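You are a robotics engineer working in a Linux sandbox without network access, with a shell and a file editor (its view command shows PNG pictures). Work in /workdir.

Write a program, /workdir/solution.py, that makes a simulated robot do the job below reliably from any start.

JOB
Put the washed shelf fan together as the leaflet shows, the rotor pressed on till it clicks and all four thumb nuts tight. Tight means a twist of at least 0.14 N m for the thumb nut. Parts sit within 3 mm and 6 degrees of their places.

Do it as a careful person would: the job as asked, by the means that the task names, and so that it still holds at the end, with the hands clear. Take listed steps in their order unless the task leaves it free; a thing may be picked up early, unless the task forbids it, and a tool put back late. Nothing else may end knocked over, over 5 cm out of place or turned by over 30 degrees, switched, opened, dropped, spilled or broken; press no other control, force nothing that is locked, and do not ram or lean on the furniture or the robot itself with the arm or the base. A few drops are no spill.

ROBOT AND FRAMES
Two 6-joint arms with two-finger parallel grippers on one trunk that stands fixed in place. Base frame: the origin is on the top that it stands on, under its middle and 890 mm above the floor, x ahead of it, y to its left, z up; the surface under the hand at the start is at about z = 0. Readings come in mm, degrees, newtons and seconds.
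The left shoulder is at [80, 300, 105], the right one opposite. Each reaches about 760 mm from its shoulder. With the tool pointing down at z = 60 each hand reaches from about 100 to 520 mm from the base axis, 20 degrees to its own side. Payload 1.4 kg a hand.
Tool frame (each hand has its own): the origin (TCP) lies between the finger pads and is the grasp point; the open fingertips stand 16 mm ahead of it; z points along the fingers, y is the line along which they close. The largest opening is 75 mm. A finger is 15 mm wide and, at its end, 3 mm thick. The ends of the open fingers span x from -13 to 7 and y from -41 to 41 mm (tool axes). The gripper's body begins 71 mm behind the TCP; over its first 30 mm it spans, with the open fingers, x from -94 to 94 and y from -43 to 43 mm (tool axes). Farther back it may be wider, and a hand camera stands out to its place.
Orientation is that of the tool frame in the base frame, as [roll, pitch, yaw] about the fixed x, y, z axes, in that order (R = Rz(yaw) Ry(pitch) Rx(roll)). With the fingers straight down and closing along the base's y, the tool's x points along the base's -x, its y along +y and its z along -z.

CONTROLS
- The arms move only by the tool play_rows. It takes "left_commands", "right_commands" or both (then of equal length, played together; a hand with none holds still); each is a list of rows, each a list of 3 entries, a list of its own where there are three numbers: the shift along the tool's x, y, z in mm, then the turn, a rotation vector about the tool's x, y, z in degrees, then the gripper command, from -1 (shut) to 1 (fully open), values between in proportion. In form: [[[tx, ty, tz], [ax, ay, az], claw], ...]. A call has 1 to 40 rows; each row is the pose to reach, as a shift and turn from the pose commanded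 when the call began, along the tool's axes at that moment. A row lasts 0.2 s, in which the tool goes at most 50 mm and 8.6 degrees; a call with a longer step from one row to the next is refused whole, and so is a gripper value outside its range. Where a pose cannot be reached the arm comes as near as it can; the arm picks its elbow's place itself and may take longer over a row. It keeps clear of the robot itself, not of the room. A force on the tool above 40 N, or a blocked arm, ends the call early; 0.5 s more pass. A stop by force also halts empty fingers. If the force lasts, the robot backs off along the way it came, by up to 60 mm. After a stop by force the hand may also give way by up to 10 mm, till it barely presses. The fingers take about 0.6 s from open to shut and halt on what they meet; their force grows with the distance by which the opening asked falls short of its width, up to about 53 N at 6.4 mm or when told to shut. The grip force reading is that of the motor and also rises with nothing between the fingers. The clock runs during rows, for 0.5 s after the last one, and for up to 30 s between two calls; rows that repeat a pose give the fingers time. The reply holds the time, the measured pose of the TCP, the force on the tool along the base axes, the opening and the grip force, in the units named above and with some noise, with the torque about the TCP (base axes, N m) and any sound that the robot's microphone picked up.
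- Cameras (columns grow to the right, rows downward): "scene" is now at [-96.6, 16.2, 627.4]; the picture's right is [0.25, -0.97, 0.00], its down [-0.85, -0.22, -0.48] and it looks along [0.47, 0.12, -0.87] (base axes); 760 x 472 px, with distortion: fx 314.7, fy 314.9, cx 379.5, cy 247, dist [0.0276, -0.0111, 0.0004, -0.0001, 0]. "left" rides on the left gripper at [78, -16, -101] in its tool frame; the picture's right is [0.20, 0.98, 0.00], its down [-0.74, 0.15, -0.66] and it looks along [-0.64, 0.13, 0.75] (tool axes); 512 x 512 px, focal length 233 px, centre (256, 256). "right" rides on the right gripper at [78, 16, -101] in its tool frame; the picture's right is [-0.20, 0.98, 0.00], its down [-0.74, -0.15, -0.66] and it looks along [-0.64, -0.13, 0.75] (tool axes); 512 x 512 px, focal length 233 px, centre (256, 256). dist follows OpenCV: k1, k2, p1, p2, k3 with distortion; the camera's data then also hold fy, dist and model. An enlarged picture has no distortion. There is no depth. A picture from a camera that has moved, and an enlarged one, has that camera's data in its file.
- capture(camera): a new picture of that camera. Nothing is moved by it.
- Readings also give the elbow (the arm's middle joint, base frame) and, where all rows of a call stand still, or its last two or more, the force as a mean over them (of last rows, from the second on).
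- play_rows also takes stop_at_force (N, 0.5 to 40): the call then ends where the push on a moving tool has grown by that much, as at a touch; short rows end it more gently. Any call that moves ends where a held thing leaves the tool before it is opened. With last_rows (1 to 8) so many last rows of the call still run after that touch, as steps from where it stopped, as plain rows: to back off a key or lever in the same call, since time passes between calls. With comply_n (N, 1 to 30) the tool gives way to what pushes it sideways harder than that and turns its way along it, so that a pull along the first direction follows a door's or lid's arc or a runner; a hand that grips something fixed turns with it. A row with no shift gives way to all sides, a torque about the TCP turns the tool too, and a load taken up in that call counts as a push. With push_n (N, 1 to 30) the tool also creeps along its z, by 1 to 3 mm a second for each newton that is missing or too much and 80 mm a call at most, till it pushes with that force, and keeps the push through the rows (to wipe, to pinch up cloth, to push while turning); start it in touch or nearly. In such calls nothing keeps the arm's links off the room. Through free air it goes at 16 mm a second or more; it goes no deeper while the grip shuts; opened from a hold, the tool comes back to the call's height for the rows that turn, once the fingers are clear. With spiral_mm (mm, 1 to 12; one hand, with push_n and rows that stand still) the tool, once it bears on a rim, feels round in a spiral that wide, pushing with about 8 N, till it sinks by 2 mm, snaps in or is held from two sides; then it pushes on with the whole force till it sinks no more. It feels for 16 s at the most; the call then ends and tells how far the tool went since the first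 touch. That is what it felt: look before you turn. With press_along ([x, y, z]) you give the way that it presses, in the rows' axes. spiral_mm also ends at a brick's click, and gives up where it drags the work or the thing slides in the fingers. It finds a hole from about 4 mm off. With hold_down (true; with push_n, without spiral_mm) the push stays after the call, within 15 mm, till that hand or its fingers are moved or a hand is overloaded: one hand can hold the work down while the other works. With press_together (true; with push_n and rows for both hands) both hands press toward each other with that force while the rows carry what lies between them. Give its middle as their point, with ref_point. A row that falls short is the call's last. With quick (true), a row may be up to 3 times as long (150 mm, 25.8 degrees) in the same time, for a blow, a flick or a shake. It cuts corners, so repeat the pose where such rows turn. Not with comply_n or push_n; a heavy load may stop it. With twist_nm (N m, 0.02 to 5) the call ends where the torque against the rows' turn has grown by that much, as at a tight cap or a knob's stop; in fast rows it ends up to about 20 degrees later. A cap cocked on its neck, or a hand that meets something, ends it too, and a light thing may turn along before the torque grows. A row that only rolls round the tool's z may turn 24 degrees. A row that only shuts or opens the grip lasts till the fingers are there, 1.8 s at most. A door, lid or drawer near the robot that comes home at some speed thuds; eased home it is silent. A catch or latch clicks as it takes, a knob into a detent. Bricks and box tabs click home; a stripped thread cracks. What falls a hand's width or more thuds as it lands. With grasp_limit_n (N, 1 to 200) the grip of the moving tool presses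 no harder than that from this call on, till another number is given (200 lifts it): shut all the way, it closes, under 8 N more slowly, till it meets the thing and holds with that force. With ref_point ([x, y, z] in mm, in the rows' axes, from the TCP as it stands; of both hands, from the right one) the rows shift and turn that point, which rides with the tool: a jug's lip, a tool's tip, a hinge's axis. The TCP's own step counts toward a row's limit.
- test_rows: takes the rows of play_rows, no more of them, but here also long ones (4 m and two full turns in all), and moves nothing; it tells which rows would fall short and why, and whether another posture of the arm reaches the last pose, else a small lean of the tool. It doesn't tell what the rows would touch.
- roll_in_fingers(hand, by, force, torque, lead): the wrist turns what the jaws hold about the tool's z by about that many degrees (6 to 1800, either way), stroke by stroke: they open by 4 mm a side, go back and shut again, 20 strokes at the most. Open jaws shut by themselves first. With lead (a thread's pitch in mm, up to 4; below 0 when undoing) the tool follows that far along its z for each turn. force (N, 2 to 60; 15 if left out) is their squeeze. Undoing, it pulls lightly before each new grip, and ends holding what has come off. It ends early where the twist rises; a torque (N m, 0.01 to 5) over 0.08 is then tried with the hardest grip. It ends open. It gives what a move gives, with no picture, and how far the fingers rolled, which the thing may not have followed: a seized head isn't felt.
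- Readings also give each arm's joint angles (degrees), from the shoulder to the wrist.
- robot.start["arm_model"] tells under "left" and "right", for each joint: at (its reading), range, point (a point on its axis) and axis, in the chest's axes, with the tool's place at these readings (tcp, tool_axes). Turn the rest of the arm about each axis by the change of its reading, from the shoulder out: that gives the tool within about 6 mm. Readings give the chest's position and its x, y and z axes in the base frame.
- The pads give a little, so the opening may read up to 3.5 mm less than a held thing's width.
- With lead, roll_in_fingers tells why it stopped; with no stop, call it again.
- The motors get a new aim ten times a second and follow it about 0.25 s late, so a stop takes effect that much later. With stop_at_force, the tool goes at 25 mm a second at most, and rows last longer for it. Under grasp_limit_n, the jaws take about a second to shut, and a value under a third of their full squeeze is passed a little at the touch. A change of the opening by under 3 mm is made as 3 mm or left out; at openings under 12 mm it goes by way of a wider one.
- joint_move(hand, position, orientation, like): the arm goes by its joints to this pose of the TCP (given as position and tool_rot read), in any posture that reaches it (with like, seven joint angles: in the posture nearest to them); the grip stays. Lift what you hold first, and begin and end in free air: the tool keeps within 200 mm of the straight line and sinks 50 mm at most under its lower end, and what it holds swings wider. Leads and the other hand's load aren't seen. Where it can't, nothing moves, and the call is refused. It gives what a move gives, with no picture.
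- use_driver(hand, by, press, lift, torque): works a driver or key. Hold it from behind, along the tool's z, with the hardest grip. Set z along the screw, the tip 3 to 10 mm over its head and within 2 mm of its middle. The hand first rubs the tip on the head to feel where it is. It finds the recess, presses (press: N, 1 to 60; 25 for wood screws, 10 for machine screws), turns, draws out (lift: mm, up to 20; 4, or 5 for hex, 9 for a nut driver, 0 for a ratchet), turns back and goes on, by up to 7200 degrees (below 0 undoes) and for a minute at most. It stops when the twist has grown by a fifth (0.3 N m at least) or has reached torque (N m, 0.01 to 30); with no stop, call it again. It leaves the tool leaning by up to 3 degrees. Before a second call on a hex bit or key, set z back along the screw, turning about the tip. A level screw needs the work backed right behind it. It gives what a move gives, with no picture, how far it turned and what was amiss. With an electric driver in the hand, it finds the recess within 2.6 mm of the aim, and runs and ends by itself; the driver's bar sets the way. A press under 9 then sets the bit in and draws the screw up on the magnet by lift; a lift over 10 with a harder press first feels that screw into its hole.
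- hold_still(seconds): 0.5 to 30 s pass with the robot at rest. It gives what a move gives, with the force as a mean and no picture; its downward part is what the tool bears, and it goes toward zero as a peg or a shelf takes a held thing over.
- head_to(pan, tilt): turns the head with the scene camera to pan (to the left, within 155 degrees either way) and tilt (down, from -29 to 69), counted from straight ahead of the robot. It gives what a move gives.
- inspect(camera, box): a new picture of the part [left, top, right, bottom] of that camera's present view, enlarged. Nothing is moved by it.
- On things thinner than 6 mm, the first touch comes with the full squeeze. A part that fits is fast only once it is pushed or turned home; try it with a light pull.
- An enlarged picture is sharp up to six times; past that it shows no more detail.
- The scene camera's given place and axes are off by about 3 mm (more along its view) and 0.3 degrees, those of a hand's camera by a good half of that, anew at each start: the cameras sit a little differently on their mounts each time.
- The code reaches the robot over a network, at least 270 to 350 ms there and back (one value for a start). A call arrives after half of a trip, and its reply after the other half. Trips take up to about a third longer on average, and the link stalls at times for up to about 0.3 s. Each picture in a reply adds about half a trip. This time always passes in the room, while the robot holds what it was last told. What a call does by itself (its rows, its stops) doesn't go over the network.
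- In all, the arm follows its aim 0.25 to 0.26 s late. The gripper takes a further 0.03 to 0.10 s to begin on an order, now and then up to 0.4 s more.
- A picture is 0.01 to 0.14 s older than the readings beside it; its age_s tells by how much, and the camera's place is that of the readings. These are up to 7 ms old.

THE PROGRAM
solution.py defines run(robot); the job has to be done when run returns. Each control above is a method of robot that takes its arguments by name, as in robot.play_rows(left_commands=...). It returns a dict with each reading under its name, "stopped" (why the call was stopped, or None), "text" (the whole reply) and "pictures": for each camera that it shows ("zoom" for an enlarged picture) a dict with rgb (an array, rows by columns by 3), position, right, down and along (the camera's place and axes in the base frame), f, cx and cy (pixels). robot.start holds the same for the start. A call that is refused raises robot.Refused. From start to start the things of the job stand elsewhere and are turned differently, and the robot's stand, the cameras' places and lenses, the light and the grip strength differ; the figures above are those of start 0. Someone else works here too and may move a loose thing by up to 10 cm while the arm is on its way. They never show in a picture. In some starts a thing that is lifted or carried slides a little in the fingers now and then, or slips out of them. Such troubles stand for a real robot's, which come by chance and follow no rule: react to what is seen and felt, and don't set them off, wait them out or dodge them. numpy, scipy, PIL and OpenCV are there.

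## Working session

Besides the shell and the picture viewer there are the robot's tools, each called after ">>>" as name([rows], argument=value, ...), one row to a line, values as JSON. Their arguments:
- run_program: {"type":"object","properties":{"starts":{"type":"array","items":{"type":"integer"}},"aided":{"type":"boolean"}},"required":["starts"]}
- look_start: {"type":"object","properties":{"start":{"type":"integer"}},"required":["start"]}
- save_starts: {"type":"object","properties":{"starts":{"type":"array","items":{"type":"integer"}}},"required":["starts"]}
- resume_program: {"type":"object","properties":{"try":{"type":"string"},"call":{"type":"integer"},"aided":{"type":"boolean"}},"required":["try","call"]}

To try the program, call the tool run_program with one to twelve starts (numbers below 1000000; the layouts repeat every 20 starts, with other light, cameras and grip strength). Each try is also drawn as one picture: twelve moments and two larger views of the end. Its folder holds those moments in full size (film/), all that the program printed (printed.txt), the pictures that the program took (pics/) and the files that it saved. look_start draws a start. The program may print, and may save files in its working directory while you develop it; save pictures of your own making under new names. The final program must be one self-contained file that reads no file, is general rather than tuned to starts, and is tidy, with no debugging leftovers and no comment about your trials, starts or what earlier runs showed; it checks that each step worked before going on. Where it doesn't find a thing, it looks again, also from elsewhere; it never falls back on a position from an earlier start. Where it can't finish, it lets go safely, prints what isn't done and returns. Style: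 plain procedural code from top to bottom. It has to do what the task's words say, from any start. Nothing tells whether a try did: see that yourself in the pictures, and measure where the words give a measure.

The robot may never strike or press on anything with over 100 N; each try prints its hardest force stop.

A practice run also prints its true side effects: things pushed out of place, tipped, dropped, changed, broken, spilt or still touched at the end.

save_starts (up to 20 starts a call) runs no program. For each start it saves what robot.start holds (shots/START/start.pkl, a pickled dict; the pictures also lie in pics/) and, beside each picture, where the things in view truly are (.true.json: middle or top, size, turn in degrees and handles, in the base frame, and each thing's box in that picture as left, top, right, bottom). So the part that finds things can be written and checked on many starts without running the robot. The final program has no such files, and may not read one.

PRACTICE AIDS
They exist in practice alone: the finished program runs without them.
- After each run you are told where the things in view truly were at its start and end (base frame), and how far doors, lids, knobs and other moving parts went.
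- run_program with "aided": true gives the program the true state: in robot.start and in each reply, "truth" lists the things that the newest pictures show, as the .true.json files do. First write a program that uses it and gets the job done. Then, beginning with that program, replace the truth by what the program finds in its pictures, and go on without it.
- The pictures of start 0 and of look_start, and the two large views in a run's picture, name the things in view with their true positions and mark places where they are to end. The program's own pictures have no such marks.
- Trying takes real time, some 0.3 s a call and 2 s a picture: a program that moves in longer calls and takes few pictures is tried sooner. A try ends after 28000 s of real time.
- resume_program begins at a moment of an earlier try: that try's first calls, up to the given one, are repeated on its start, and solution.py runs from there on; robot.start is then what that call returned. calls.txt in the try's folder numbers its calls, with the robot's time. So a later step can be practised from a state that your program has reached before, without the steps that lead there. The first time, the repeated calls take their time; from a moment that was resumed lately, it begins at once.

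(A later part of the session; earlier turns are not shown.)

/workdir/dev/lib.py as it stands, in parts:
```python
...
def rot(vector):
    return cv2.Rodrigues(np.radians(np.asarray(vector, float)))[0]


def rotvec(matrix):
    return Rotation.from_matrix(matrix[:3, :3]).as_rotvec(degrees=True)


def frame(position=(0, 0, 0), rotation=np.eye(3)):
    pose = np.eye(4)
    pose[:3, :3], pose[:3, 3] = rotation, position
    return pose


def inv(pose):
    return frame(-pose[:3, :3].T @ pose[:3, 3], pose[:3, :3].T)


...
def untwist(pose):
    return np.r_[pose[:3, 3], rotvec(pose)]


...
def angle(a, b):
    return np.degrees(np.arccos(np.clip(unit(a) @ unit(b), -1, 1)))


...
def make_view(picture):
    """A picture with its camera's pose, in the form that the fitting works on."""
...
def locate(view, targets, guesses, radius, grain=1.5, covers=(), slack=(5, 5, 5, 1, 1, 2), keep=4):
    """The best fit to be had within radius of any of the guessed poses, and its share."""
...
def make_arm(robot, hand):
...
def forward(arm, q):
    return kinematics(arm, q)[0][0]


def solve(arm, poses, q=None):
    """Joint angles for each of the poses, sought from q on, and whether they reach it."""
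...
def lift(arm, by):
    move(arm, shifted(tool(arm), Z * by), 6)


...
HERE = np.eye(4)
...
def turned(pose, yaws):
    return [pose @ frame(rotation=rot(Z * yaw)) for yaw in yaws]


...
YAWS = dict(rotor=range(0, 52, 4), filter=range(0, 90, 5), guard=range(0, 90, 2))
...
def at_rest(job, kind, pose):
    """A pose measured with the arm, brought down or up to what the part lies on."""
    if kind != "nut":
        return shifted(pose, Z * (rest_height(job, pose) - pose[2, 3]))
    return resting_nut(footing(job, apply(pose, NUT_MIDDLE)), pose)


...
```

View /workdir/pics/m.png

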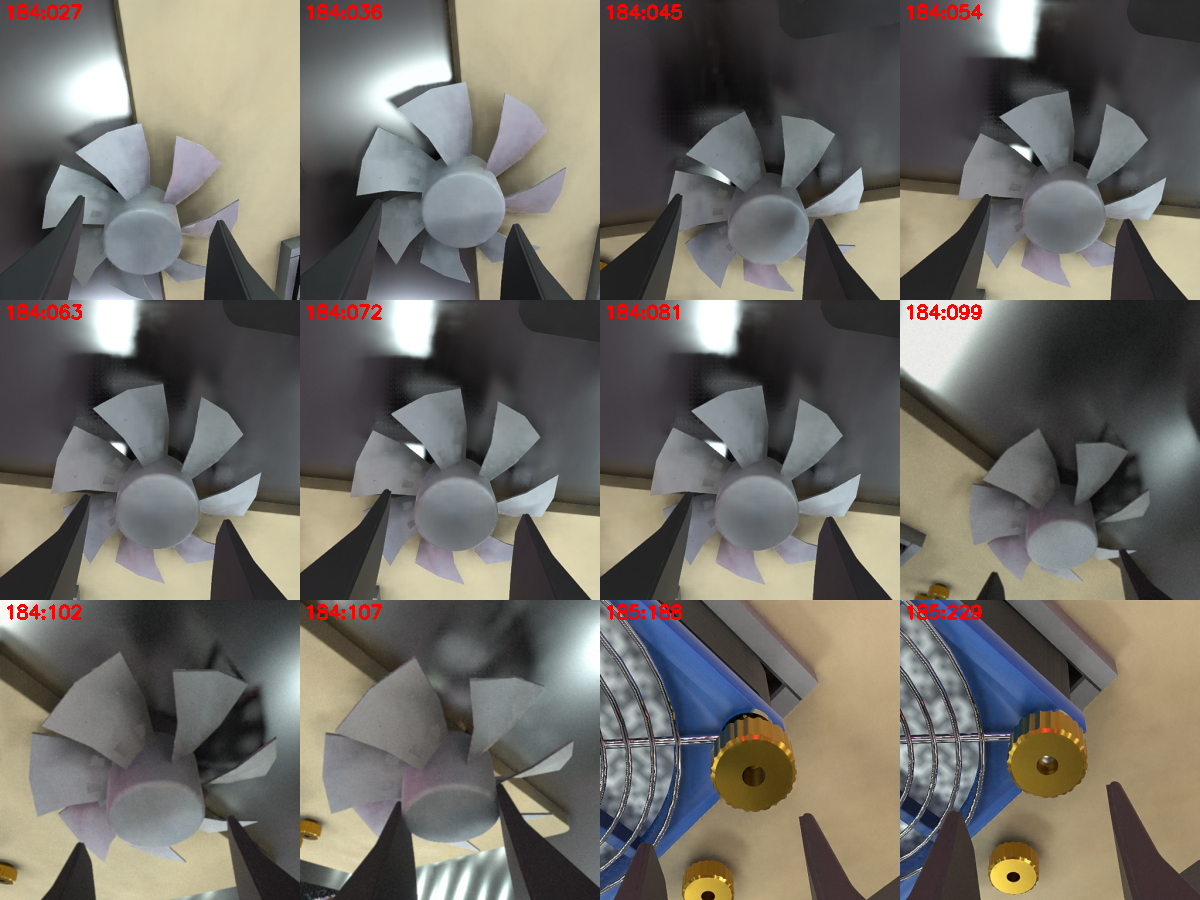

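```bash
cd /workdir/dev; cat > t44.py <<'E'
import json,sys,pickle,numpy as np,cv2
from lib import *
np.set_printoptions(precision=1,suppress=True,linewidth=200)
st=pickle.load(open('/workdir/shots/4/start.pkl','rb'))
def load(n):
    f=f'/workdir/runs/034_start184/pics/{n}_zoom'
    j=json.load(open(f+'.json')); j['rgb']=cv2.imread(f+'.png')[...,::-1].copy(); return make_view(j)
H=frame([340,70,12]); job=SimpleNamespace(housing=H,done=[])
arm=make_arm(SimpleNamespace(start=st),'left')
for a,b in (('024','027'),('033','036'),('042','045'),('051','054'),('060','063'),('069','072'),('078','081')):
    v=load(a); T=v['pose']@inv(arm.mount); q=solve(arm,T)[0][0]
    pose,share=locate(v,[('housing',HERE)],turned(H,(0,-3,3)),40,covers=[(partial(hand_solid,60),T)],keep=6)
    bias=solve(arm,H@inv(pose)@T,q)[0][0]-q
    v=load(b); T=v['pose']@inv(arm.mount); q=solve(arm,T)[0][0]; T2=forward(arm,q+bias); v['pose']=T2@arm.mount
    g=frame([171,186,10],rot(Y*-10))
    pose,s2=locate(v,[('rotor',HERE)],turned(g,YAWS['rotor']),24,1.5,[(partial(hand_solid,60),T2)],(5,5,5,3,3,3),8)
    print(b,'%.2f'%share,bias,'rotor %.2f'%s2,pose[:3,3],'tilt %.0f'%angle(pose[:3,2],Z),'rest',at_rest(job,'rotor',pose)[:3,3],'q',q)
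E
python t44.py
```

```text
027 0.80 [-0.8  4.3 -5.   5.3  0.6 -3.9] rotor 0.86 [164.6 171.   27.2] tilt 14 rest [164.6 171.    8.3] q [ 78.3 -25.3 140.   62.8 106.  -27.8]
036 0.77 [-1.   4.4 -5.5  5.6  0.7 -3.9] rotor 0.88 [163.2 168.1  27.4] tilt 14 rest [163.2 168.1   7.9] q [ 84.1 -19.3 137.1  62.2 105.3 -20.6]
045 0.78 [-1.   4.3 -5.7  5.7  0.8 -3.9] rotor 0.93 [170.5 175.4  29. ] tilt 14 rest [170.5 175.4   9.7] q [ 58.6 -23.3 135.6  61.3  97.2  41.9]
054 0.78 [-1.   4.4 -5.8  5.9  0.8 -3.9] rotor 0.91 [172.  178.4  29.8] tilt 14 rest [172.  178.4  10.1] q [ 50.6 -26.  136.6  61.1  95.5  48.8]
063 0.77 [-1.   4.3 -5.7  5.8  0.7 -3.9] rotor 0.92 [171.5 178.6  29.6] tilt 14 rest [171.5 178.6  10. ] q [ 49.6 -26.5 136.5  61.6  95.6  48.2]
072 0.77 [-0.7  4.4 -5.7  5.8  0.8 -3.9] rotor 0.92 [171.3 177.9  29.3] tilt 14 rest [171.3 177.9   9.9] q [ 50.  -26.3 137.3  61.1  95.5  48.3]
081 0.77 [-1.   4.3 -5.8  5.9  0.7 -3.8] rotor 0.93 [171.5 178.6  29.9] tilt 14 rest [171.5 178.6  10. ] q [ 49.6 -26.9 137.2  61.4  95.6  48.1]
```

```bash
cd /workdir; ls dev; cat dev/mk.sh; cat dev/p8_hand.py
```

```text
__pycache__
build.py
calib.py
data.py
dbg.py
devlog.py
driver.py
final.py
fits.py
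fits2.py
header.txt
kin.py
layouts.pkl
lib.py
mk.sh
mklay.py
nuts.pkl
old
p1_geom.py
p2_shapes.py
p3_fit.py
p4_arm.py
p5_look.py
p6_plan.py
p7_survey.py
p8_hand.py
p9_run.py
resume.py
seq.py
sv.py
t1.py
t10.py
t11.py
t12.py
t13.py
t14.py
t15.py
t16.py
t17.py
t2.py
t20.py
t21.py
t22.py
t23.py
t24.py
t25.py
t26.py
t27.py
t28.py
t29.py
t3.py
t30.py
t31.py
t32.py
t33.py
t34.py
t35.py
t36.py
t4.py
t40.py
t41.py
t42.py
t43.py
t44.py
t5.py
t6.py
t7.py
t8.py
t9.py
vis0.py
cd /workdir/dev; cat p[0-9]*_*.py > lib.py
# ---------------------------------------------------------------- taking and fitting a part

TIGHT = 0.14


def get_bearings(job, arm):
    """An arm's first sight of the fan, from high enough for its readings to be well off."""
    toward = unit((job.housing[:3, 3] - arm.points[0]) * [1, 1, 0])
    for back, height, lean in ((10, 125, 15), (50, 150, 5), (0, 110, 25)):
        if not arm.anchored:
            travel(job, arm, frame(job.housing[:3, 3] + Z * height - toward * back, down(heading(toward), lean)))
            arm.anchored = anchor(job, arm, 40)
    if not arm.anchored:
        raise Mishap(f"the {arm.hand} hand's camera doesn't find the fan")


def forget(job, part):
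    job.loose = [other for other in job.loose if other is not part]


def see_part(job, arm, part, radius):
    """Measure a lying part's pose with the hand's camera; of a nut, also which way it lies."""
    kind = part.kind
    view = look(arm, bounds(kind, part.pose, radius))
    covers = own_covers(arm) + fan_covers(job)
    if kind == "nut":
        pose, share = measure_nut(view, apply(part.pose, NUT_MIDDLE), radius, covers)
    elif angle(part.pose[:3, 2], Z) > 18:
        pose, share = fit_leaning(view, kind, part.pose, radius, covers)
    else:
        guesses = turned(part.pose, (0, -4, 4) if radius > 10 else [0])
        pose, share = locate(view, [(kind, HERE)], guesses, radius, GRAIN[kind], covers, (5, 5, 5, 3, 3, 3), 3 * len(guesses) + 1)
    if share < 0.53:
        forget(job, part)
        arm.poor_views.append(view["pose"][:3, 3])
        raise Mishap(f"the {kind} isn't where it was")
    part.pose = pose


def check_grip(arm):
    part = arm.held
    by_ends = abs(part.in_hand[1, 2]) > 0.7
    if abs(arm.width - (14 if by_ends else GRIP_WIDTH[part.kind])) > 2.2:
        raise Mishap(f"the {part.kind} isn't properly in the fingers")


def check_held(arm):
    check_grip(arm)
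    if not see_held(arm):
        raise Mishap(f"the {arm.held.kind} is not to be seen in the fingers")


def take(job, arm, part, grasp):
    """Pick the part up by this grasp. False if it turns out to lie so that the grasp has to be chosen anew."""
    kind, planned = part.kind, part.pose
    up = Z if kind == "nut" else planned[:3, 2]
    set_claw(arm, OPENING[kind])
    travel(job, arm, shifted(planned @ grasp, up * 40))
    for radius, height, within in ((24, 17, 1.5), (7, 0, 1.0)):
        see_part(job, arm, part, radius)
        change = untwist(inv(planned) @ part.pose)
        if np.linalg.norm(change[:3]) > 20 or np.linalg.norm(change[3:]) > 12:
            part.pose = at_rest(job, kind, part.pose)
            lift(arm, 20)
            return False
        settle(arm, shifted(part.pose @ grasp, up * height), within, 3)
    dbg("   grasp error", untwist(inv(part.pose @ grasp) @ tool(arm)))  #dbg
    grip(arm, 0)
    forget(job, part)
    job.handled.add(kind)
    part.in_hand = inv(tool(arm)) @ part.pose
    part.pose = at_rest(job, kind, part.pose)
    arm.held = part
    lift(arm, 25)
    check_grip(arm)
    dbg("   held", arm.width, untwist(part.in_hand @ grasp))  #dbg
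    return True


def let_go(arm, kind):
    grip(arm, OPENING[kind])
    arm.held = None
    lift(arm, 20)


def put_down(job, arm, stand):
    """Set the held part down with the tool in this pose, by touch."""
    part = arm.held
    travel(job, arm, shifted(stand, Z * 16))
    touch_down(arm, stand, range(-4, 21, 4))
    part.pose = at_rest(job, part.kind, tool(arm) @ part.in_hand)
    job.loose.append(part)
    let_go(arm, part.kind)


def above_gate(job, seat, gate, by):
    return shifted(seat, Z * (job.housing[2, 3] + gate + by - seat[2, 3]))


def sight_seat(job, arm, kind, seat, grasp):
    """Bring the hand to where it holds a part over its seat, and correct the arm by the sight of the fan there."""
    goal = above_gate(job, seat, GATES[kind][0], 12) @ grasp
    travel(job, arm, shifted(goal, Z * 10))
    seen = anchor(job, arm, 28) or anchor(job, arm, 40)
    if seen:
        move(arm, goal)
    if not (seen and anchor(job, arm, 10)):
        raise Mishap("the hand's camera doesn't find the fan")


def held_height(job, arm):
    return (tool(arm) @ arm.held.in_hand)[2, 3] - job.housing[2, 3]


def feel_through(job, arm, seat, gate, radius):
    """Let the held part down past a narrow place; where it catches, raise it and try a little to each side."""
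    over = above_gate(job, seat, gate, 3) @ inv(arm.held.in_hand)
    settle(arm, over, 0.8, 5)
    aside = np.zeros(3)
    for turn in range(7):
        top = shifted(over, aside)
        up = straight(arm, tool(arm), shifted(tool(arm), Z * (top[2, 3] - tool(arm)[2, 3])), true_joints(arm), 3) * (turn > 0)
        follow(arm, up + straight(arm, top, shifted(top, -Z * 10), true_joints(arm), 2.5), free=False)
        off = (tool(arm) @ arm.held.in_hand)[:3, 3] - seat[:3, 3]
        dbg("   gate", gate, aside[:2], off[:2], round(held_height(job, arm), 1), arm.force)  #dbg
        if held_height(job, arm) < gate - 3.2:
            return np.hypot(*off[:2]) < 5.5
        first = heading(-off) if turn == 0 else first
        aside = polar(radius, first + (0, 60, -60, 120, -120, 180, 0)[turn])
    return False


def comes_to_rest(job, arm, seat):
    """Lower the held part till it is borne; a nut goes as far as its thread begins. Returns whether
    that is at the right height."""
    part = arm.held
    rest = shifted(seat, Z * (5.5 if part.kind == "nut" else 0))
    move(arm, shifted(rest, Z * 1.5) @ inv(part.in_hand), 4, free=False)
    touch_down(arm, rest @ inv(part.in_hand), (3, 7))
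    dbg("   rests", untwist(inv(rest) @ tool(arm) @ part.in_hand))  #dbg
    return abs((tool(arm) @ part.in_hand)[2, 3] - rest[2, 3]) < 4.2


def fit_held(job, arm, seat):
    """Bring the held part onto its seat and let go of it. A large part hides the fan from the hand's camera."""
    part = arm.held
    kind = part.kind
    check_held(arm)
    if kind != "nut":
        travel(job, arm, above_gate(job, seat, GATES[kind][0], 22) @ inv(part.in_hand))
    for radius in (1.8, 3.2, 2.2):
        if kind == "nut":
            sight_seat(job, arm, kind, seat, inv(part.in_hand))
        check_held(arm)
        if np.isinf(pose_costs(job, arm, [shifted(seat, Z * 4) @ inv(part.in_hand)], OPENING[kind], 5)[0]):
            raise Mishap(f"the {kind} has slid too far in the fingers")
        if all(feel_through(job, arm, seat, gate, radius) for gate in GATES[kind]) and comes_to_rest(job, arm, seat):
            return let_go(arm, kind)
        ease_off(arm)
        lift(arm, GATES[kind][0] + 14 - held_height(job, arm))
    raise Mishap(f"the {kind} won't go on")


def set_part(job, kind, spot):
    """Bring a part of this kind to its seat, by way of other places where that is needed."""
    looker = None
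    for _ in range(7):
        if missing(job, kind):
            survey(job, [kind])
        if not any(part.kind == kind for part in job.loose):
            raise Mishap(f"the {kind} is not to be seen")
        plan = plan_move(job, kind, spot, looker)
        arm = plan.arm
        dbg("PLAN", kind, arm.hand, round(plan.cost, 1), plan.part.pose[:3, 3], "direct" if plan.stand is None else plan.stand[:3, 3])  #dbg
        get_bearings(job, arm)
        if plan.stand is None and kind != "nut":
            set_claw(arm, OPENING[kind])
            sight_seat(job, arm, kind, plan.seat, plan.grasp)
        if not take(job, arm, plan.part, plan.grasp):
            looker = arm
        elif plan.stand is None:
            return fit_held(job, arm, plan.seat)
        else:
            put_down(job, arm, plan.stand)
            looker = None
    raise Mishap(f"the {kind} can't be brought into a good position")


def seen_height(job, arm, kind, spot):
    """How high a part sits on the fan, as the hand's camera sees it; None if it isn't there or sits askew."""
    place = frame(spot + Z * (SEAT[kind] + (3 if kind == "nut" else 0)))
    if not anchor(job, arm, 25, [(kind, place)]):
        return None
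    view = look(arm, bounds(kind, job.housing @ place, 8))
    guesses = turned(job.housing @ place, YAWS[kind] if kind == "rotor" else [0])
    pose, share = locate(view, [(kind, HERE)], guesses, 6, GRAIN[kind], own_covers(arm) + fan_covers(job), (2,) * 6)
    inside = NUT_MIDDLE if kind == "nut" else Z * 5
    eye, middle = apply(inv(job.housing), [view["pose"][:3, 3], apply(pose, inside)]) - spot
    ray = middle - eye
    nearest = eye - ray * (eye[:2] @ ray[:2]) / (ray[:2] @ ray[:2])
    dbg("   seen", kind, round(share, 2), nearest - inside, middle - inside, round(angle(pose[:3, 2], Z), 1))  #dbg
    if share < 0.5 or np.hypot(*nearest[:2]) > 3 or angle(pose[:3, 2], Z) > 6:
        return None
    return middle[2] - inside[2]


def check_seat(job, kind, spot):
    """Go above the part's seat and look. If the part sits there, returns the arm and its poses for work on it."""
    arm, poses = plan_work(job, kind, spot)
    get_bearings(job, arm)
    set_claw(arm, OPENING["nut"])
    travel(job, arm, shifted(poses[0], Z * (45 if kind == "rotor" else 32)))
    height = seen_height(job, arm, kind, spot)
    seated = height is not None and -3.5 < height - SEAT[kind] < (11 if kind == "nut" else 3.5)
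    return (arm, poses) if seated else None


def clicked(job):
    return any(sound in arm.heard for arm in job.arms for sound in ("snap", "click"))


def press_rotor(job, arm, poses):
    """Press on the hub with the fingertips, harder and harder till it clicks."""
    pose, = poses
    set_claw(arm, 18)
    settle(arm, shifted(pose, Z * 7), 1.5, 3)
    for depth in range(0, 100, 7):
        if clicked(job) or arm.force[2] > 33:
            break
        sink(arm, pose, depth, 7)
        dbg("   press", depth, untwist(inv(pose) @ tool(arm)), arm.force, arm.heard)  #dbg
    move(arm, shifted(pose, Z * 15))
    if not clicked(job):
        raise Mishap("the rotor hasn't clicked")


def twist_nut(arm, path):
    """Take hold of the nut and turn it along path. Returns whether the turn was cut short because
    the fingers slid round it; their limited grip keeps the twist from harming the thread."""
    slid = False
    try:
        follow(arm, path, False, 0, grasp_limit_n=55, quick=True)
    except Mishap as stop:
        slid = "held thing" in str(stop)
        if not slid:
            raise
    if abs(arm.width - GRIP_WIDTH["nut"]) > 2.5:
        raise Mishap("the nut isn't between the fingers")
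    return slid


def tighten_nut(job, arm, poses, spot):
    """Spin the nut down stroke by stroke, till two strokes in a row end with well over the twist needed.
    Where the nut may resist, the strokes are short, so that the fingers don't roll off it."""
    settle(arm, poses[0], 1.5, 2)
    drift, twists, resists = np.zeros(3), [0], True
    for _ in range(30):
        path = solve(arm, [shifted(pose, drift * k / (len(poses) - 1)) for k, pose in enumerate(poses)])[0]
        slid = twist_nut(arm, path[:9:2] if resists else path[::4])
        twists = [twists[-1], arm.torque[2]]
        reached = np.abs(path[:, 5] - true_joints(arm)[5]).argmin()
        dbg("   stroke", resists, slid, reached * 5, apply(inv(job.housing) @ tool(arm), PINCH) - spot, drift, arm.force, arm.torque[2].round(2), arm.width, arm.lag[5].round(2))  #dbg
        if min(twists) > TIGHT + 0.03 and np.mean(twists) > TIGHT + 0.08:
            break
        if not (resists or slid):
            drift += 0.7 * (tool(arm) - forward(arm, path[-1]))[:3, 3] * [1, 1, 0]
        resists = slid or twists[-1] > TIGHT + 0.03
        follow(arm, list(path[reached::-4]) + [path[0]], opening=OPENING["nut"], quick=True)
    else:
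        raise Mishap("the nut doesn't get tight")
    grip(arm, OPENING["nut"])
    lift(arm, 30)
    height = seen_height(job, arm, "nut", spot)
    if height is None or height > SEAT["nut"] + 3.8:
        raise Mishap("the nut isn't down on the guard")
```

```bash
cd /workdir; cat dev/p9_run.py; grep -n "def at_rest" -A28 dev/lib.py; grep -n "def untwist" -A8 dev/lib.py; grep -n "def plan_move" -A75 dev/lib.py
```

```text
# ---------------------------------------------------------------- the job


def free_hands(job):
    """Put down what a hand still holds, and draw the fingers up from whatever they stand around."""
    for arm in job.arms:
        if arm.parked:
            continue
        ease_off(arm)
        if arm.held and arm.width > 1.5:
            put_down(job, arm, plan_put_back(job, arm))
            continue
        arm.held = None
        if arm.claw == -1:
            grip(arm, arm.width + 14)
        lift(arm, 20)


def do_step(job, kind, spot, attempt):
    """Fit one part. Later attempts begin by seeing how things stand; one of them measures all anew."""
    if attempt > 0:
        free_hands(job)
    if attempt == 3:
        job.housing = None
        for arm in job.arms:
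            arm.anchored = False
    if job.housing is None:
        survey(job, [other for other in ("filter", "rotor", "guard", "nut") if other not in job.handled])
    work = check_seat(job, kind, spot) if attempt > 0 else None
    if work is None:
        set_part(job, kind, spot)
        work = check_seat(job, kind, spot)
    if work is None:
        raise Mishap(f"the {kind} doesn't sit in its place")
    if kind == "rotor":
        press_rotor(job, *work)
    if kind == "nut":
        tighten_nut(job, *work, spot)
    job.loose = [part for part in job.loose if part.kind != kind or kind == "nut"]
    job.done.append((kind, frame(spot + Z * SEAT[kind])))


def run(robot):
    job = SimpleNamespace(robot=robot, arms=[make_arm(robot, hand) for hand in ("left", "right")],
                          housing=None, leaflet_y=0, loose=[], handled=set(), done=[])
    for arm in job.arms:
        find_mount(arm)
    steps = [(kind, np.zeros(3)) for kind in ("rotor", "filter", "guard")] + [("nut", studs()[k]) for k in (0, 3, 1, 2)]
    for kind, spot in steps:
        for attempt in range(7):
            try:
                do_step(job, kind, spot, attempt)
                dbg("DONE", kind)  #dbg
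                break
            except (Mishap, robot.Refused) as trouble:
                print(f"Trouble with the {kind}: {trouble}.")
                dbg("MISHAP", kind, trouble)  #dbg
        else:
            break
    for ending in (lambda: free_hands(job), lambda: park(job.arms[0]), lambda: park(job.arms[1])):
        try:
            ending()
        except (Mishap, robot.Refused) as trouble:
            print(f"Trouble in clearing the hands: {trouble}.")
    left = [kind for kind, _ in steps[len(job.done):]]
    print("Not done: " + ", ".join(left) + "." if left else "The fan is put together.")
1136:def at_rest(job, kind, pose):
1137-    """A pose measured with the arm, brought down or up to what the part lies on."""
1138-    if kind != "nut":
1139-        return shifted(pose, Z * (rest_height(job, pose) - pose[2, 3]))
1140-    return resting_nut(footing(job, apply(pose, NUT_MIDDLE)), pose)
1141-
1142-
1143-def along_sight(view, point, z):
1144-    return on_level(view, project(view, point), z)
1145-
1146-
1147-def measure_nut(view, middle, radius, covers):
1148-    """Fit a nut near this point in each way that it can lie: upright, upside down, on its side."""
1149-    ways = [[nut_pose(middle, 0, 0)], [nut_pose(middle, 0, 180)], [nut_pose(middle, yaw, 90) for yaw in range(0, 360, 20)]]
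1150-    fits = [locate(view, [("nut", HERE)], guesses, radius, GRAIN["nut"], covers, (5, 5, 5, 2.5, 2.5, 0.5), 3) for guesses in ways]
1151-    dbg("     nut shares", [round(f[1], 2) for f in fits])  #dbg
1152-    return fits[np.argmax(np.add([share for _, share in fits], [0, 0.04, 0]))]
1153-
1154-
1155-def brass_spots(job, view):
1156-    """Where brass of about a nut's size shows in a picture, the largest spot first."""
1157-    red, green, blue = np.moveaxis(cv2.GaussianBlur(view["rgb"], (0, 0), 0.7), -1, 0)
1158-    yellow = (green - blue) / (red + 25)
1159-    brass = (yellow > max(0.12, np.percentile(yellow, 90)) + 0.08) & (red > 0.95 * green)
1160-    brass = cv2.morphologyEx(brass.astype(np.uint8), cv2.MORPH_CLOSE, np.ones((7, 7)))
1161-    _, _, stats, centres = cv2.connectedComponentsWithStats(brass)
1162-    spots = []
1163-    for (_, _, width, height, area), pixel in zip(stats[1:], centres[1:]):
1164-        point = on_level(view, pixel, BOARD_TOP + 8)
45:def untwist(pose):
46-    return np.r_[pose[:3, 3], rotvec(pose)]
47-
48-
49-def shifted(pose, by):
50-    return frame(by) @ pose
51-
52-
53-def heading(vector):
964:def plan_move(job, kind, spot, looker):
965-    """The next thing to do with a part of this kind: straight to its seat, or to a better place first.
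966-    A nut that has fallen onto the fan comes before the others. The arm that has just measured the
967-    part (looker) is preferred, since the other arm would see it a little elsewhere."""
968-    parts = [part for part in job.loose if part.kind == kind]
969-    parts = [part for part in parts if part.pose[2, 3] > 45] or parts
970-    plans = [plan_direct(job, arm, part, spot) for arm in job.arms for part in parts]
971-    if min(plan.cost for plan in plans) > 7:
972-        plans += plan_relays(job, kind, parts, spot)
973-    best = min(plans, key=lambda plan: plan.cost - 4 * (plan.arm is looker))
974-    if np.isinf(best.cost):
975-        job.loose = [part for part in job.loose if part.kind != kind]
976-        raise Mishap(f"the {kind} lies where no hand can take it")
977-    return best
978-
979-
980-def plan_put_back(job, arm):
981-    """The tool's pose for putting the held part down, the same side up: at a free place, or where it was."""
982-    part = arm.held
983-    lying = resting_nut(np.zeros(3), part.pose) if part.kind == "nut" else HERE
984-    poses = [frame(place, rot(Z * yaw)) @ lying
985-             for place in free_places(job, part.kind) for yaw in range(0, 360, 30)] + [part.pose]
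986-    stands = np.array(poses) @ inv(part.in_hand)
987-    costs = pose_costs(job, arm, stands, OPENING[part.kind], 15)
988-    return stands[costs.argmin() if np.isfinite(costs.min()) else -1]
989-
990-
991-def plan_work(job, kind, spot):
992-    """The arm, and its poses, for work on a part that sits on the fan: a turning stroke in steps of
993-    5 degrees for a nut, else the one pose with the fingertips on the part's middle."""
994-    plans = []
995-    for arm in job.arms:
996-        place = apply(job.housing, spot + Z * SEAT[kind])
997-        azimuth = heading(place - arm.points[0])
998-        for lean in range(0, 25, 6):
999-            if kind == "nut":
1000-                ways = [[shifted(grasp_pose(kind, azimuth + yaw, lean) @ frame(X * 2), place + Z * (3.6 + yaw / 130))
1001-                         for yaw in range(half, -half - 1, -5)] for half in (100, 60)]
1002-            else:
1003-                ways = [[frame(place + Z * HEIGHT[kind], down(azimuth, lean)) @ frame(-Z * 16)]]
1004-            for k, poses in enumerate(ways):
1005-                costs = pose_costs(job, arm, poses, OPENING["nut"], 10, job.loose)
1006-                plans.append((costs.mean() + (lean / 9) ** 2 + 8 * k, arm, poses))
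1007-    cost, arm, poses = min(plans, key=lambda plan: plan[0])
1008-    if np.isinf(cost):
1009-        raise Mishap("the fan is out of reach")
1010-    return arm, poses
1011-
1012-
1013-def load_points(arm):
1014-    points = hand_points(arm.width)[:, :3]
1015-    return points if arm.held is None else np.vstack([points, bounds(arm.held.kind, arm.held.in_hand)])
1016-
1017-
1018-def raised(arm, pose, q):
1019-    """The way straight up from pose till the hand and its load are above all that is on the board."""
1020-    path, points = [], load_points(arm)
1021-    for rise in range(15, 200, 15):
1022-        if apply(forward(arm, q), points)[:, 2].min() > BOARD_TOP + 85:
1023-            break
1024-        q = within_reach(arm, shifted(pose, Z * rise), q)
1025-        path.append(q)
1026-    return path
1027-
1028-
1029-def parking(swivel):
1030-    return np.array([np.clip(swivel, -50, 55), -15, 65, 75, 90, 0])
1031-
1032-
1033-def rise_path(arm):
1034-    return [true_joints(arm)] + raised(arm, tool(arm), true_joints(arm))
1035-
1036-
1037-def way_across(job, arm, start, goal):
1038-    """A swing between two raised postures, drawn up and in as far as it takes to keep clear."""
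1039-    ways = []
```

```bash
cd /workdir; ls runs/ | tail -20; grep -n "PLAN" runs/034_start184/printed.txt | head; cat runs/034_start184/printed.txt | head -30; cat dev/build.py
```

```text
033_start174
033_start176
033_start177
033_start179
033_start180
033_start181
033_start182
033_start186
034_start184
034_start185
034_start187
034_start189
034_start192
034_start193
034_start195
034_start196
034_start198
034_start201
034_start202
034_start206
Trouble with the rotor: the rotor can't be brought into a good position.
The fan is put together.
import glob,re
s=''.join(open(f).read() for f in sorted(glob.glob('/workdir/dev/p[0-9]_*.py')))
s=''.join(l for l in s.splitlines(True) if not l.rstrip().endswith('#dbg'))
s=re.sub(r'\n{4,}','\n\n\n',s).rstrip()+'\n'
s=open('/workdir/dev/header.txt').read()+s
open('/workdir/dev/final.py','w').write(s)
print(len(s.splitlines()),'lines; longest',max(map(len,s.splitlines())))
```

```bash
cd /workdir/dev; python - <<'E'
s=open('p8_hand.py').read()
old='''        change = untwist(inv(planned) @ part.pose)
        if np.linalg.norm(change[:3]) > 20 or np.linalg.norm(change[3:]) > 12:
            part.pose = at_rest(job, kind, part.pose)
            lift(arm, 20)
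'''
new='''        resting = at_rest(job, kind, part.pose)
        if np.linalg.norm((resting - planned)[:3, 3]) > 20 or np.linalg.norm(rotvec(inv(planned) @ part.pose)) > 12:
            part.pose = resting
            lift(arm, 20)
'''
assert old in s
open('p8_hand.py','w').write(s.replace(old,new))
E
sh mk.sh; grep -n "def resting_nut" -A16 lib.py; grep -n "def footing" -A14 lib.py; grep -n "def rest_height" -A14 lib.py; grep -n "def rotvec" -A4 lib.py; grep -n "def survey" -A60 lib.py
```

```text
1122:def resting_nut(place, pose):
1123-    """A nut lying at this place, the way up that it has in pose."""
1124-    tilt = 90 * round(angle(pose[:3, 2], Z) / 90)
1125-    return nut_pose(place + Z * (10 if tilt == 90 else 7.5), heading(pose[:3, 2]) * (tilt == 90), tilt)
1126-
1127-
1128-def rest_height(job, pose):
1129-    """The height of a large part's underside: flat, over the board's edge, or propped up by something."""
1130-    over, tilt = past_board(job, pose[:3, 3])[0], angle(pose[:3, 2], Z)
1131-    if pose[2, 3] > 45 or tilt > 20 or (tilt > 4 and over < -20):
1132-        return max(pose[2, 3], BOARD_TOP)
1133-    return BOARD_TOP * (over < 25) if tilt < 4 else max(0, BOARD_TOP - max(0, over) * np.tan(np.radians(tilt)))
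1134-
1135-
1136-def at_rest(job, kind, pose):
1137-    """A pose measured with the arm, brought down or up to what the part lies on."""
1138-    if kind != "nut":
1089:def footing(job, middle):
1090-    """Where a nut that is measured with its middle here lies: on the guard, on the board or clear of it.
1091-    Close to the board's edge, its height decides."""
1092-    over, out = past_board(job, middle)
1093-    if middle[2] > 50 or over < middle[2] - 9:
1094-        return np.r_[middle[:2], GUARD_TOP if middle[2] > 50 else BOARD_TOP]
1095-    return middle * [1, 1, 0] + out * max(0, 12 - over)
1096-
1097-
1098-def on_leaflet(job, view, point):
1099-    """Whether the sight line to this point meets the leaflet, whose drawings look like the parts."""
1100-    eye, end = apply(inv(job.housing), [view["pose"][:3, 3], point])
1101-    before, behind = leaflet_depth(eye), leaflet_depth(end)
1102-    crossing = eye + (end - eye) * min(1, before / (before - behind))
1103-    return end[0] > BOARD[0] + 3 and abs(crossing[1] - job.leaflet_y) < 215
1128:def rest_height(job, pose):
1129-    """The height of a large part's underside: flat, over the board's edge, or propped up by something."""
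1130-    over, tilt = past_board(job, pose[:3, 3])[0], angle(pose[:3, 2], Z)
1131-    if pose[2, 3] > 45 or tilt > 20 or (tilt > 4 and over < -20):
1132-        return max(pose[2, 3], BOARD_TOP)
1133-    return BOARD_TOP * (over < 25) if tilt < 4 else max(0, BOARD_TOP - max(0, over) * np.tan(np.radians(tilt)))
1134-
1135-
1136-def at_rest(job, kind, pose):
1137-    """A pose measured with the arm, brought down or up to what the part lies on."""
1138-    if kind != "nut":
1139-        return shifted(pose, Z * (rest_height(job, pose) - pose[2, 3]))
1140-    return resting_nut(footing(job, apply(pose, NUT_MIDDLE)), pose)
1141-
1142-
23:def rotvec(matrix):
24-    return Rotation.from_matrix(matrix[:3, :3]).as_rotvec(degrees=True)
25-
26-
27-def frame(position=(0, 0, 0), rotation=np.eye(3)):
1293:def survey(job, kinds):
1294-    """Look for the housing and for the parts of these kinds, as far as their places aren't known."""
1295-    for view, close_up in outlooks(job):
1296-        if job.housing is None:
1297-            find_housing(job, view, close_up)
1298-            if job.housing is None:
1299-                continue
1300-            find_leaflet(job, view)
1301-        for kind in kinds:
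1302-            if missing(job, kind) and kind == "nut":
1303-                find_nuts(job, view, close_up)
1304-            elif missing(job, kind) and not find_part(job, view, close_up, kind) and kind in job.handled:
1305-                find_fallen(job, close_up, kind)
1306-        dbg("   survey", [(p.kind, p.pose[:3, 3].round(), round(angle(p.pose[:3, 2], Z))) for p in job.loose])  #dbg
1307-        if not any(missing(job, kind) for kind in kinds):
1308-            break
1309-    if job.housing is None:
1310-        raise Mishap("the fan's housing is not to be seen")
1311-
1312-
1313-# ---------------------------------------------------------------- taking and fitting a part
1314-
1315-TIGHT = 0.14
1316-
1317-
1318-def get_bearings(job, arm):
1319-    """An arm's first sight of the fan, from high enough for its readings to be well off."""
1320-    toward = unit((job.housing[:3, 3] - arm.points[0]) * [1, 1, 0])
1321-    for back, height, lean in ((10, 125, 15), (50, 150, 5), (0, 110, 25)):
1322-        if not arm.anchored:
1323-            travel(job, arm, frame(job.housing[:3, 3] + Z * height - toward * back, down(heading(toward), lean)))
1324-            arm.anchored = anchor(job, arm, 40)
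1325-    if not arm.anchored:
1326-        raise Mishap(f"the {arm.hand} hand's camera doesn't find the fan")
1327-
1328-
1329-def forget(job, part):
1330-    job.loose = [other for other in job.loose if other is not part]
1331-
1332-
1333-def see_part(job, arm, part, radius):
1334-    """Measure a lying part's pose with the hand's camera; of a nut, also which way it lies."""
1335-    kind = part.kind
1336-    view = look(arm, bounds(kind, part.pose, radius))
1337-    covers = own_covers(arm) + fan_covers(job)
1338-    if kind == "nut":
1339-        pose, share = measure_nut(view, apply(part.pose, NUT_MIDDLE), radius, covers)
1340-    elif angle(part.pose[:3, 2], Z) > 18:
1341-        pose, share = fit_leaning(view, kind, part.pose, radius, covers)
1342-    else:
1343-        guesses = turned(part.pose, (0, -4, 4) if radius > 10 else [0])
1344-        pose, share = locate(view, [(kind, HERE)], guesses, radius, GRAIN[kind], covers, (5, 5, 5, 3, 3, 3), 3 * len(guesses) + 1)
1345-    if share < 0.53:
1346-        forget(job, part)
1347-        arm.poor_views.append(view["pose"][:3, 3])
1348-        raise Mishap(f"the {kind} isn't where it was")
1349-    part.pose = pose
1350-
1351-
1352-def check_grip(arm):
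1353-    part = arm.held
```

```bash
cd /workdir/dev; python build.py; cp final.py ../solution.py; cp final.py old/final_035.py; cd ..; python -c "import ast;ast.parse(open('solution.py').read())"; diff dev/old/final_034.py solution.py; grep -n "dbg\|open(\|truth" solution.py | head
```

```text
1643 lines; longest 130
1371,1373c1371,1373
<         change = untwist(inv(planned) @ part.pose)
<         if np.linalg.norm(change[:3]) > 20 or np.linalg.norm(change[3:]) > 12:
<             part.pose = at_rest(job, kind, part.pose)
---
>         resting = at_rest(job, kind, part.pose)
>         if np.linalg.norm((resting - planned)[:3, 3]) > 20 or np.linalg.norm(rotvec(inv(planned) @ part.pose)) > 12:
>             part.pose = resting
```

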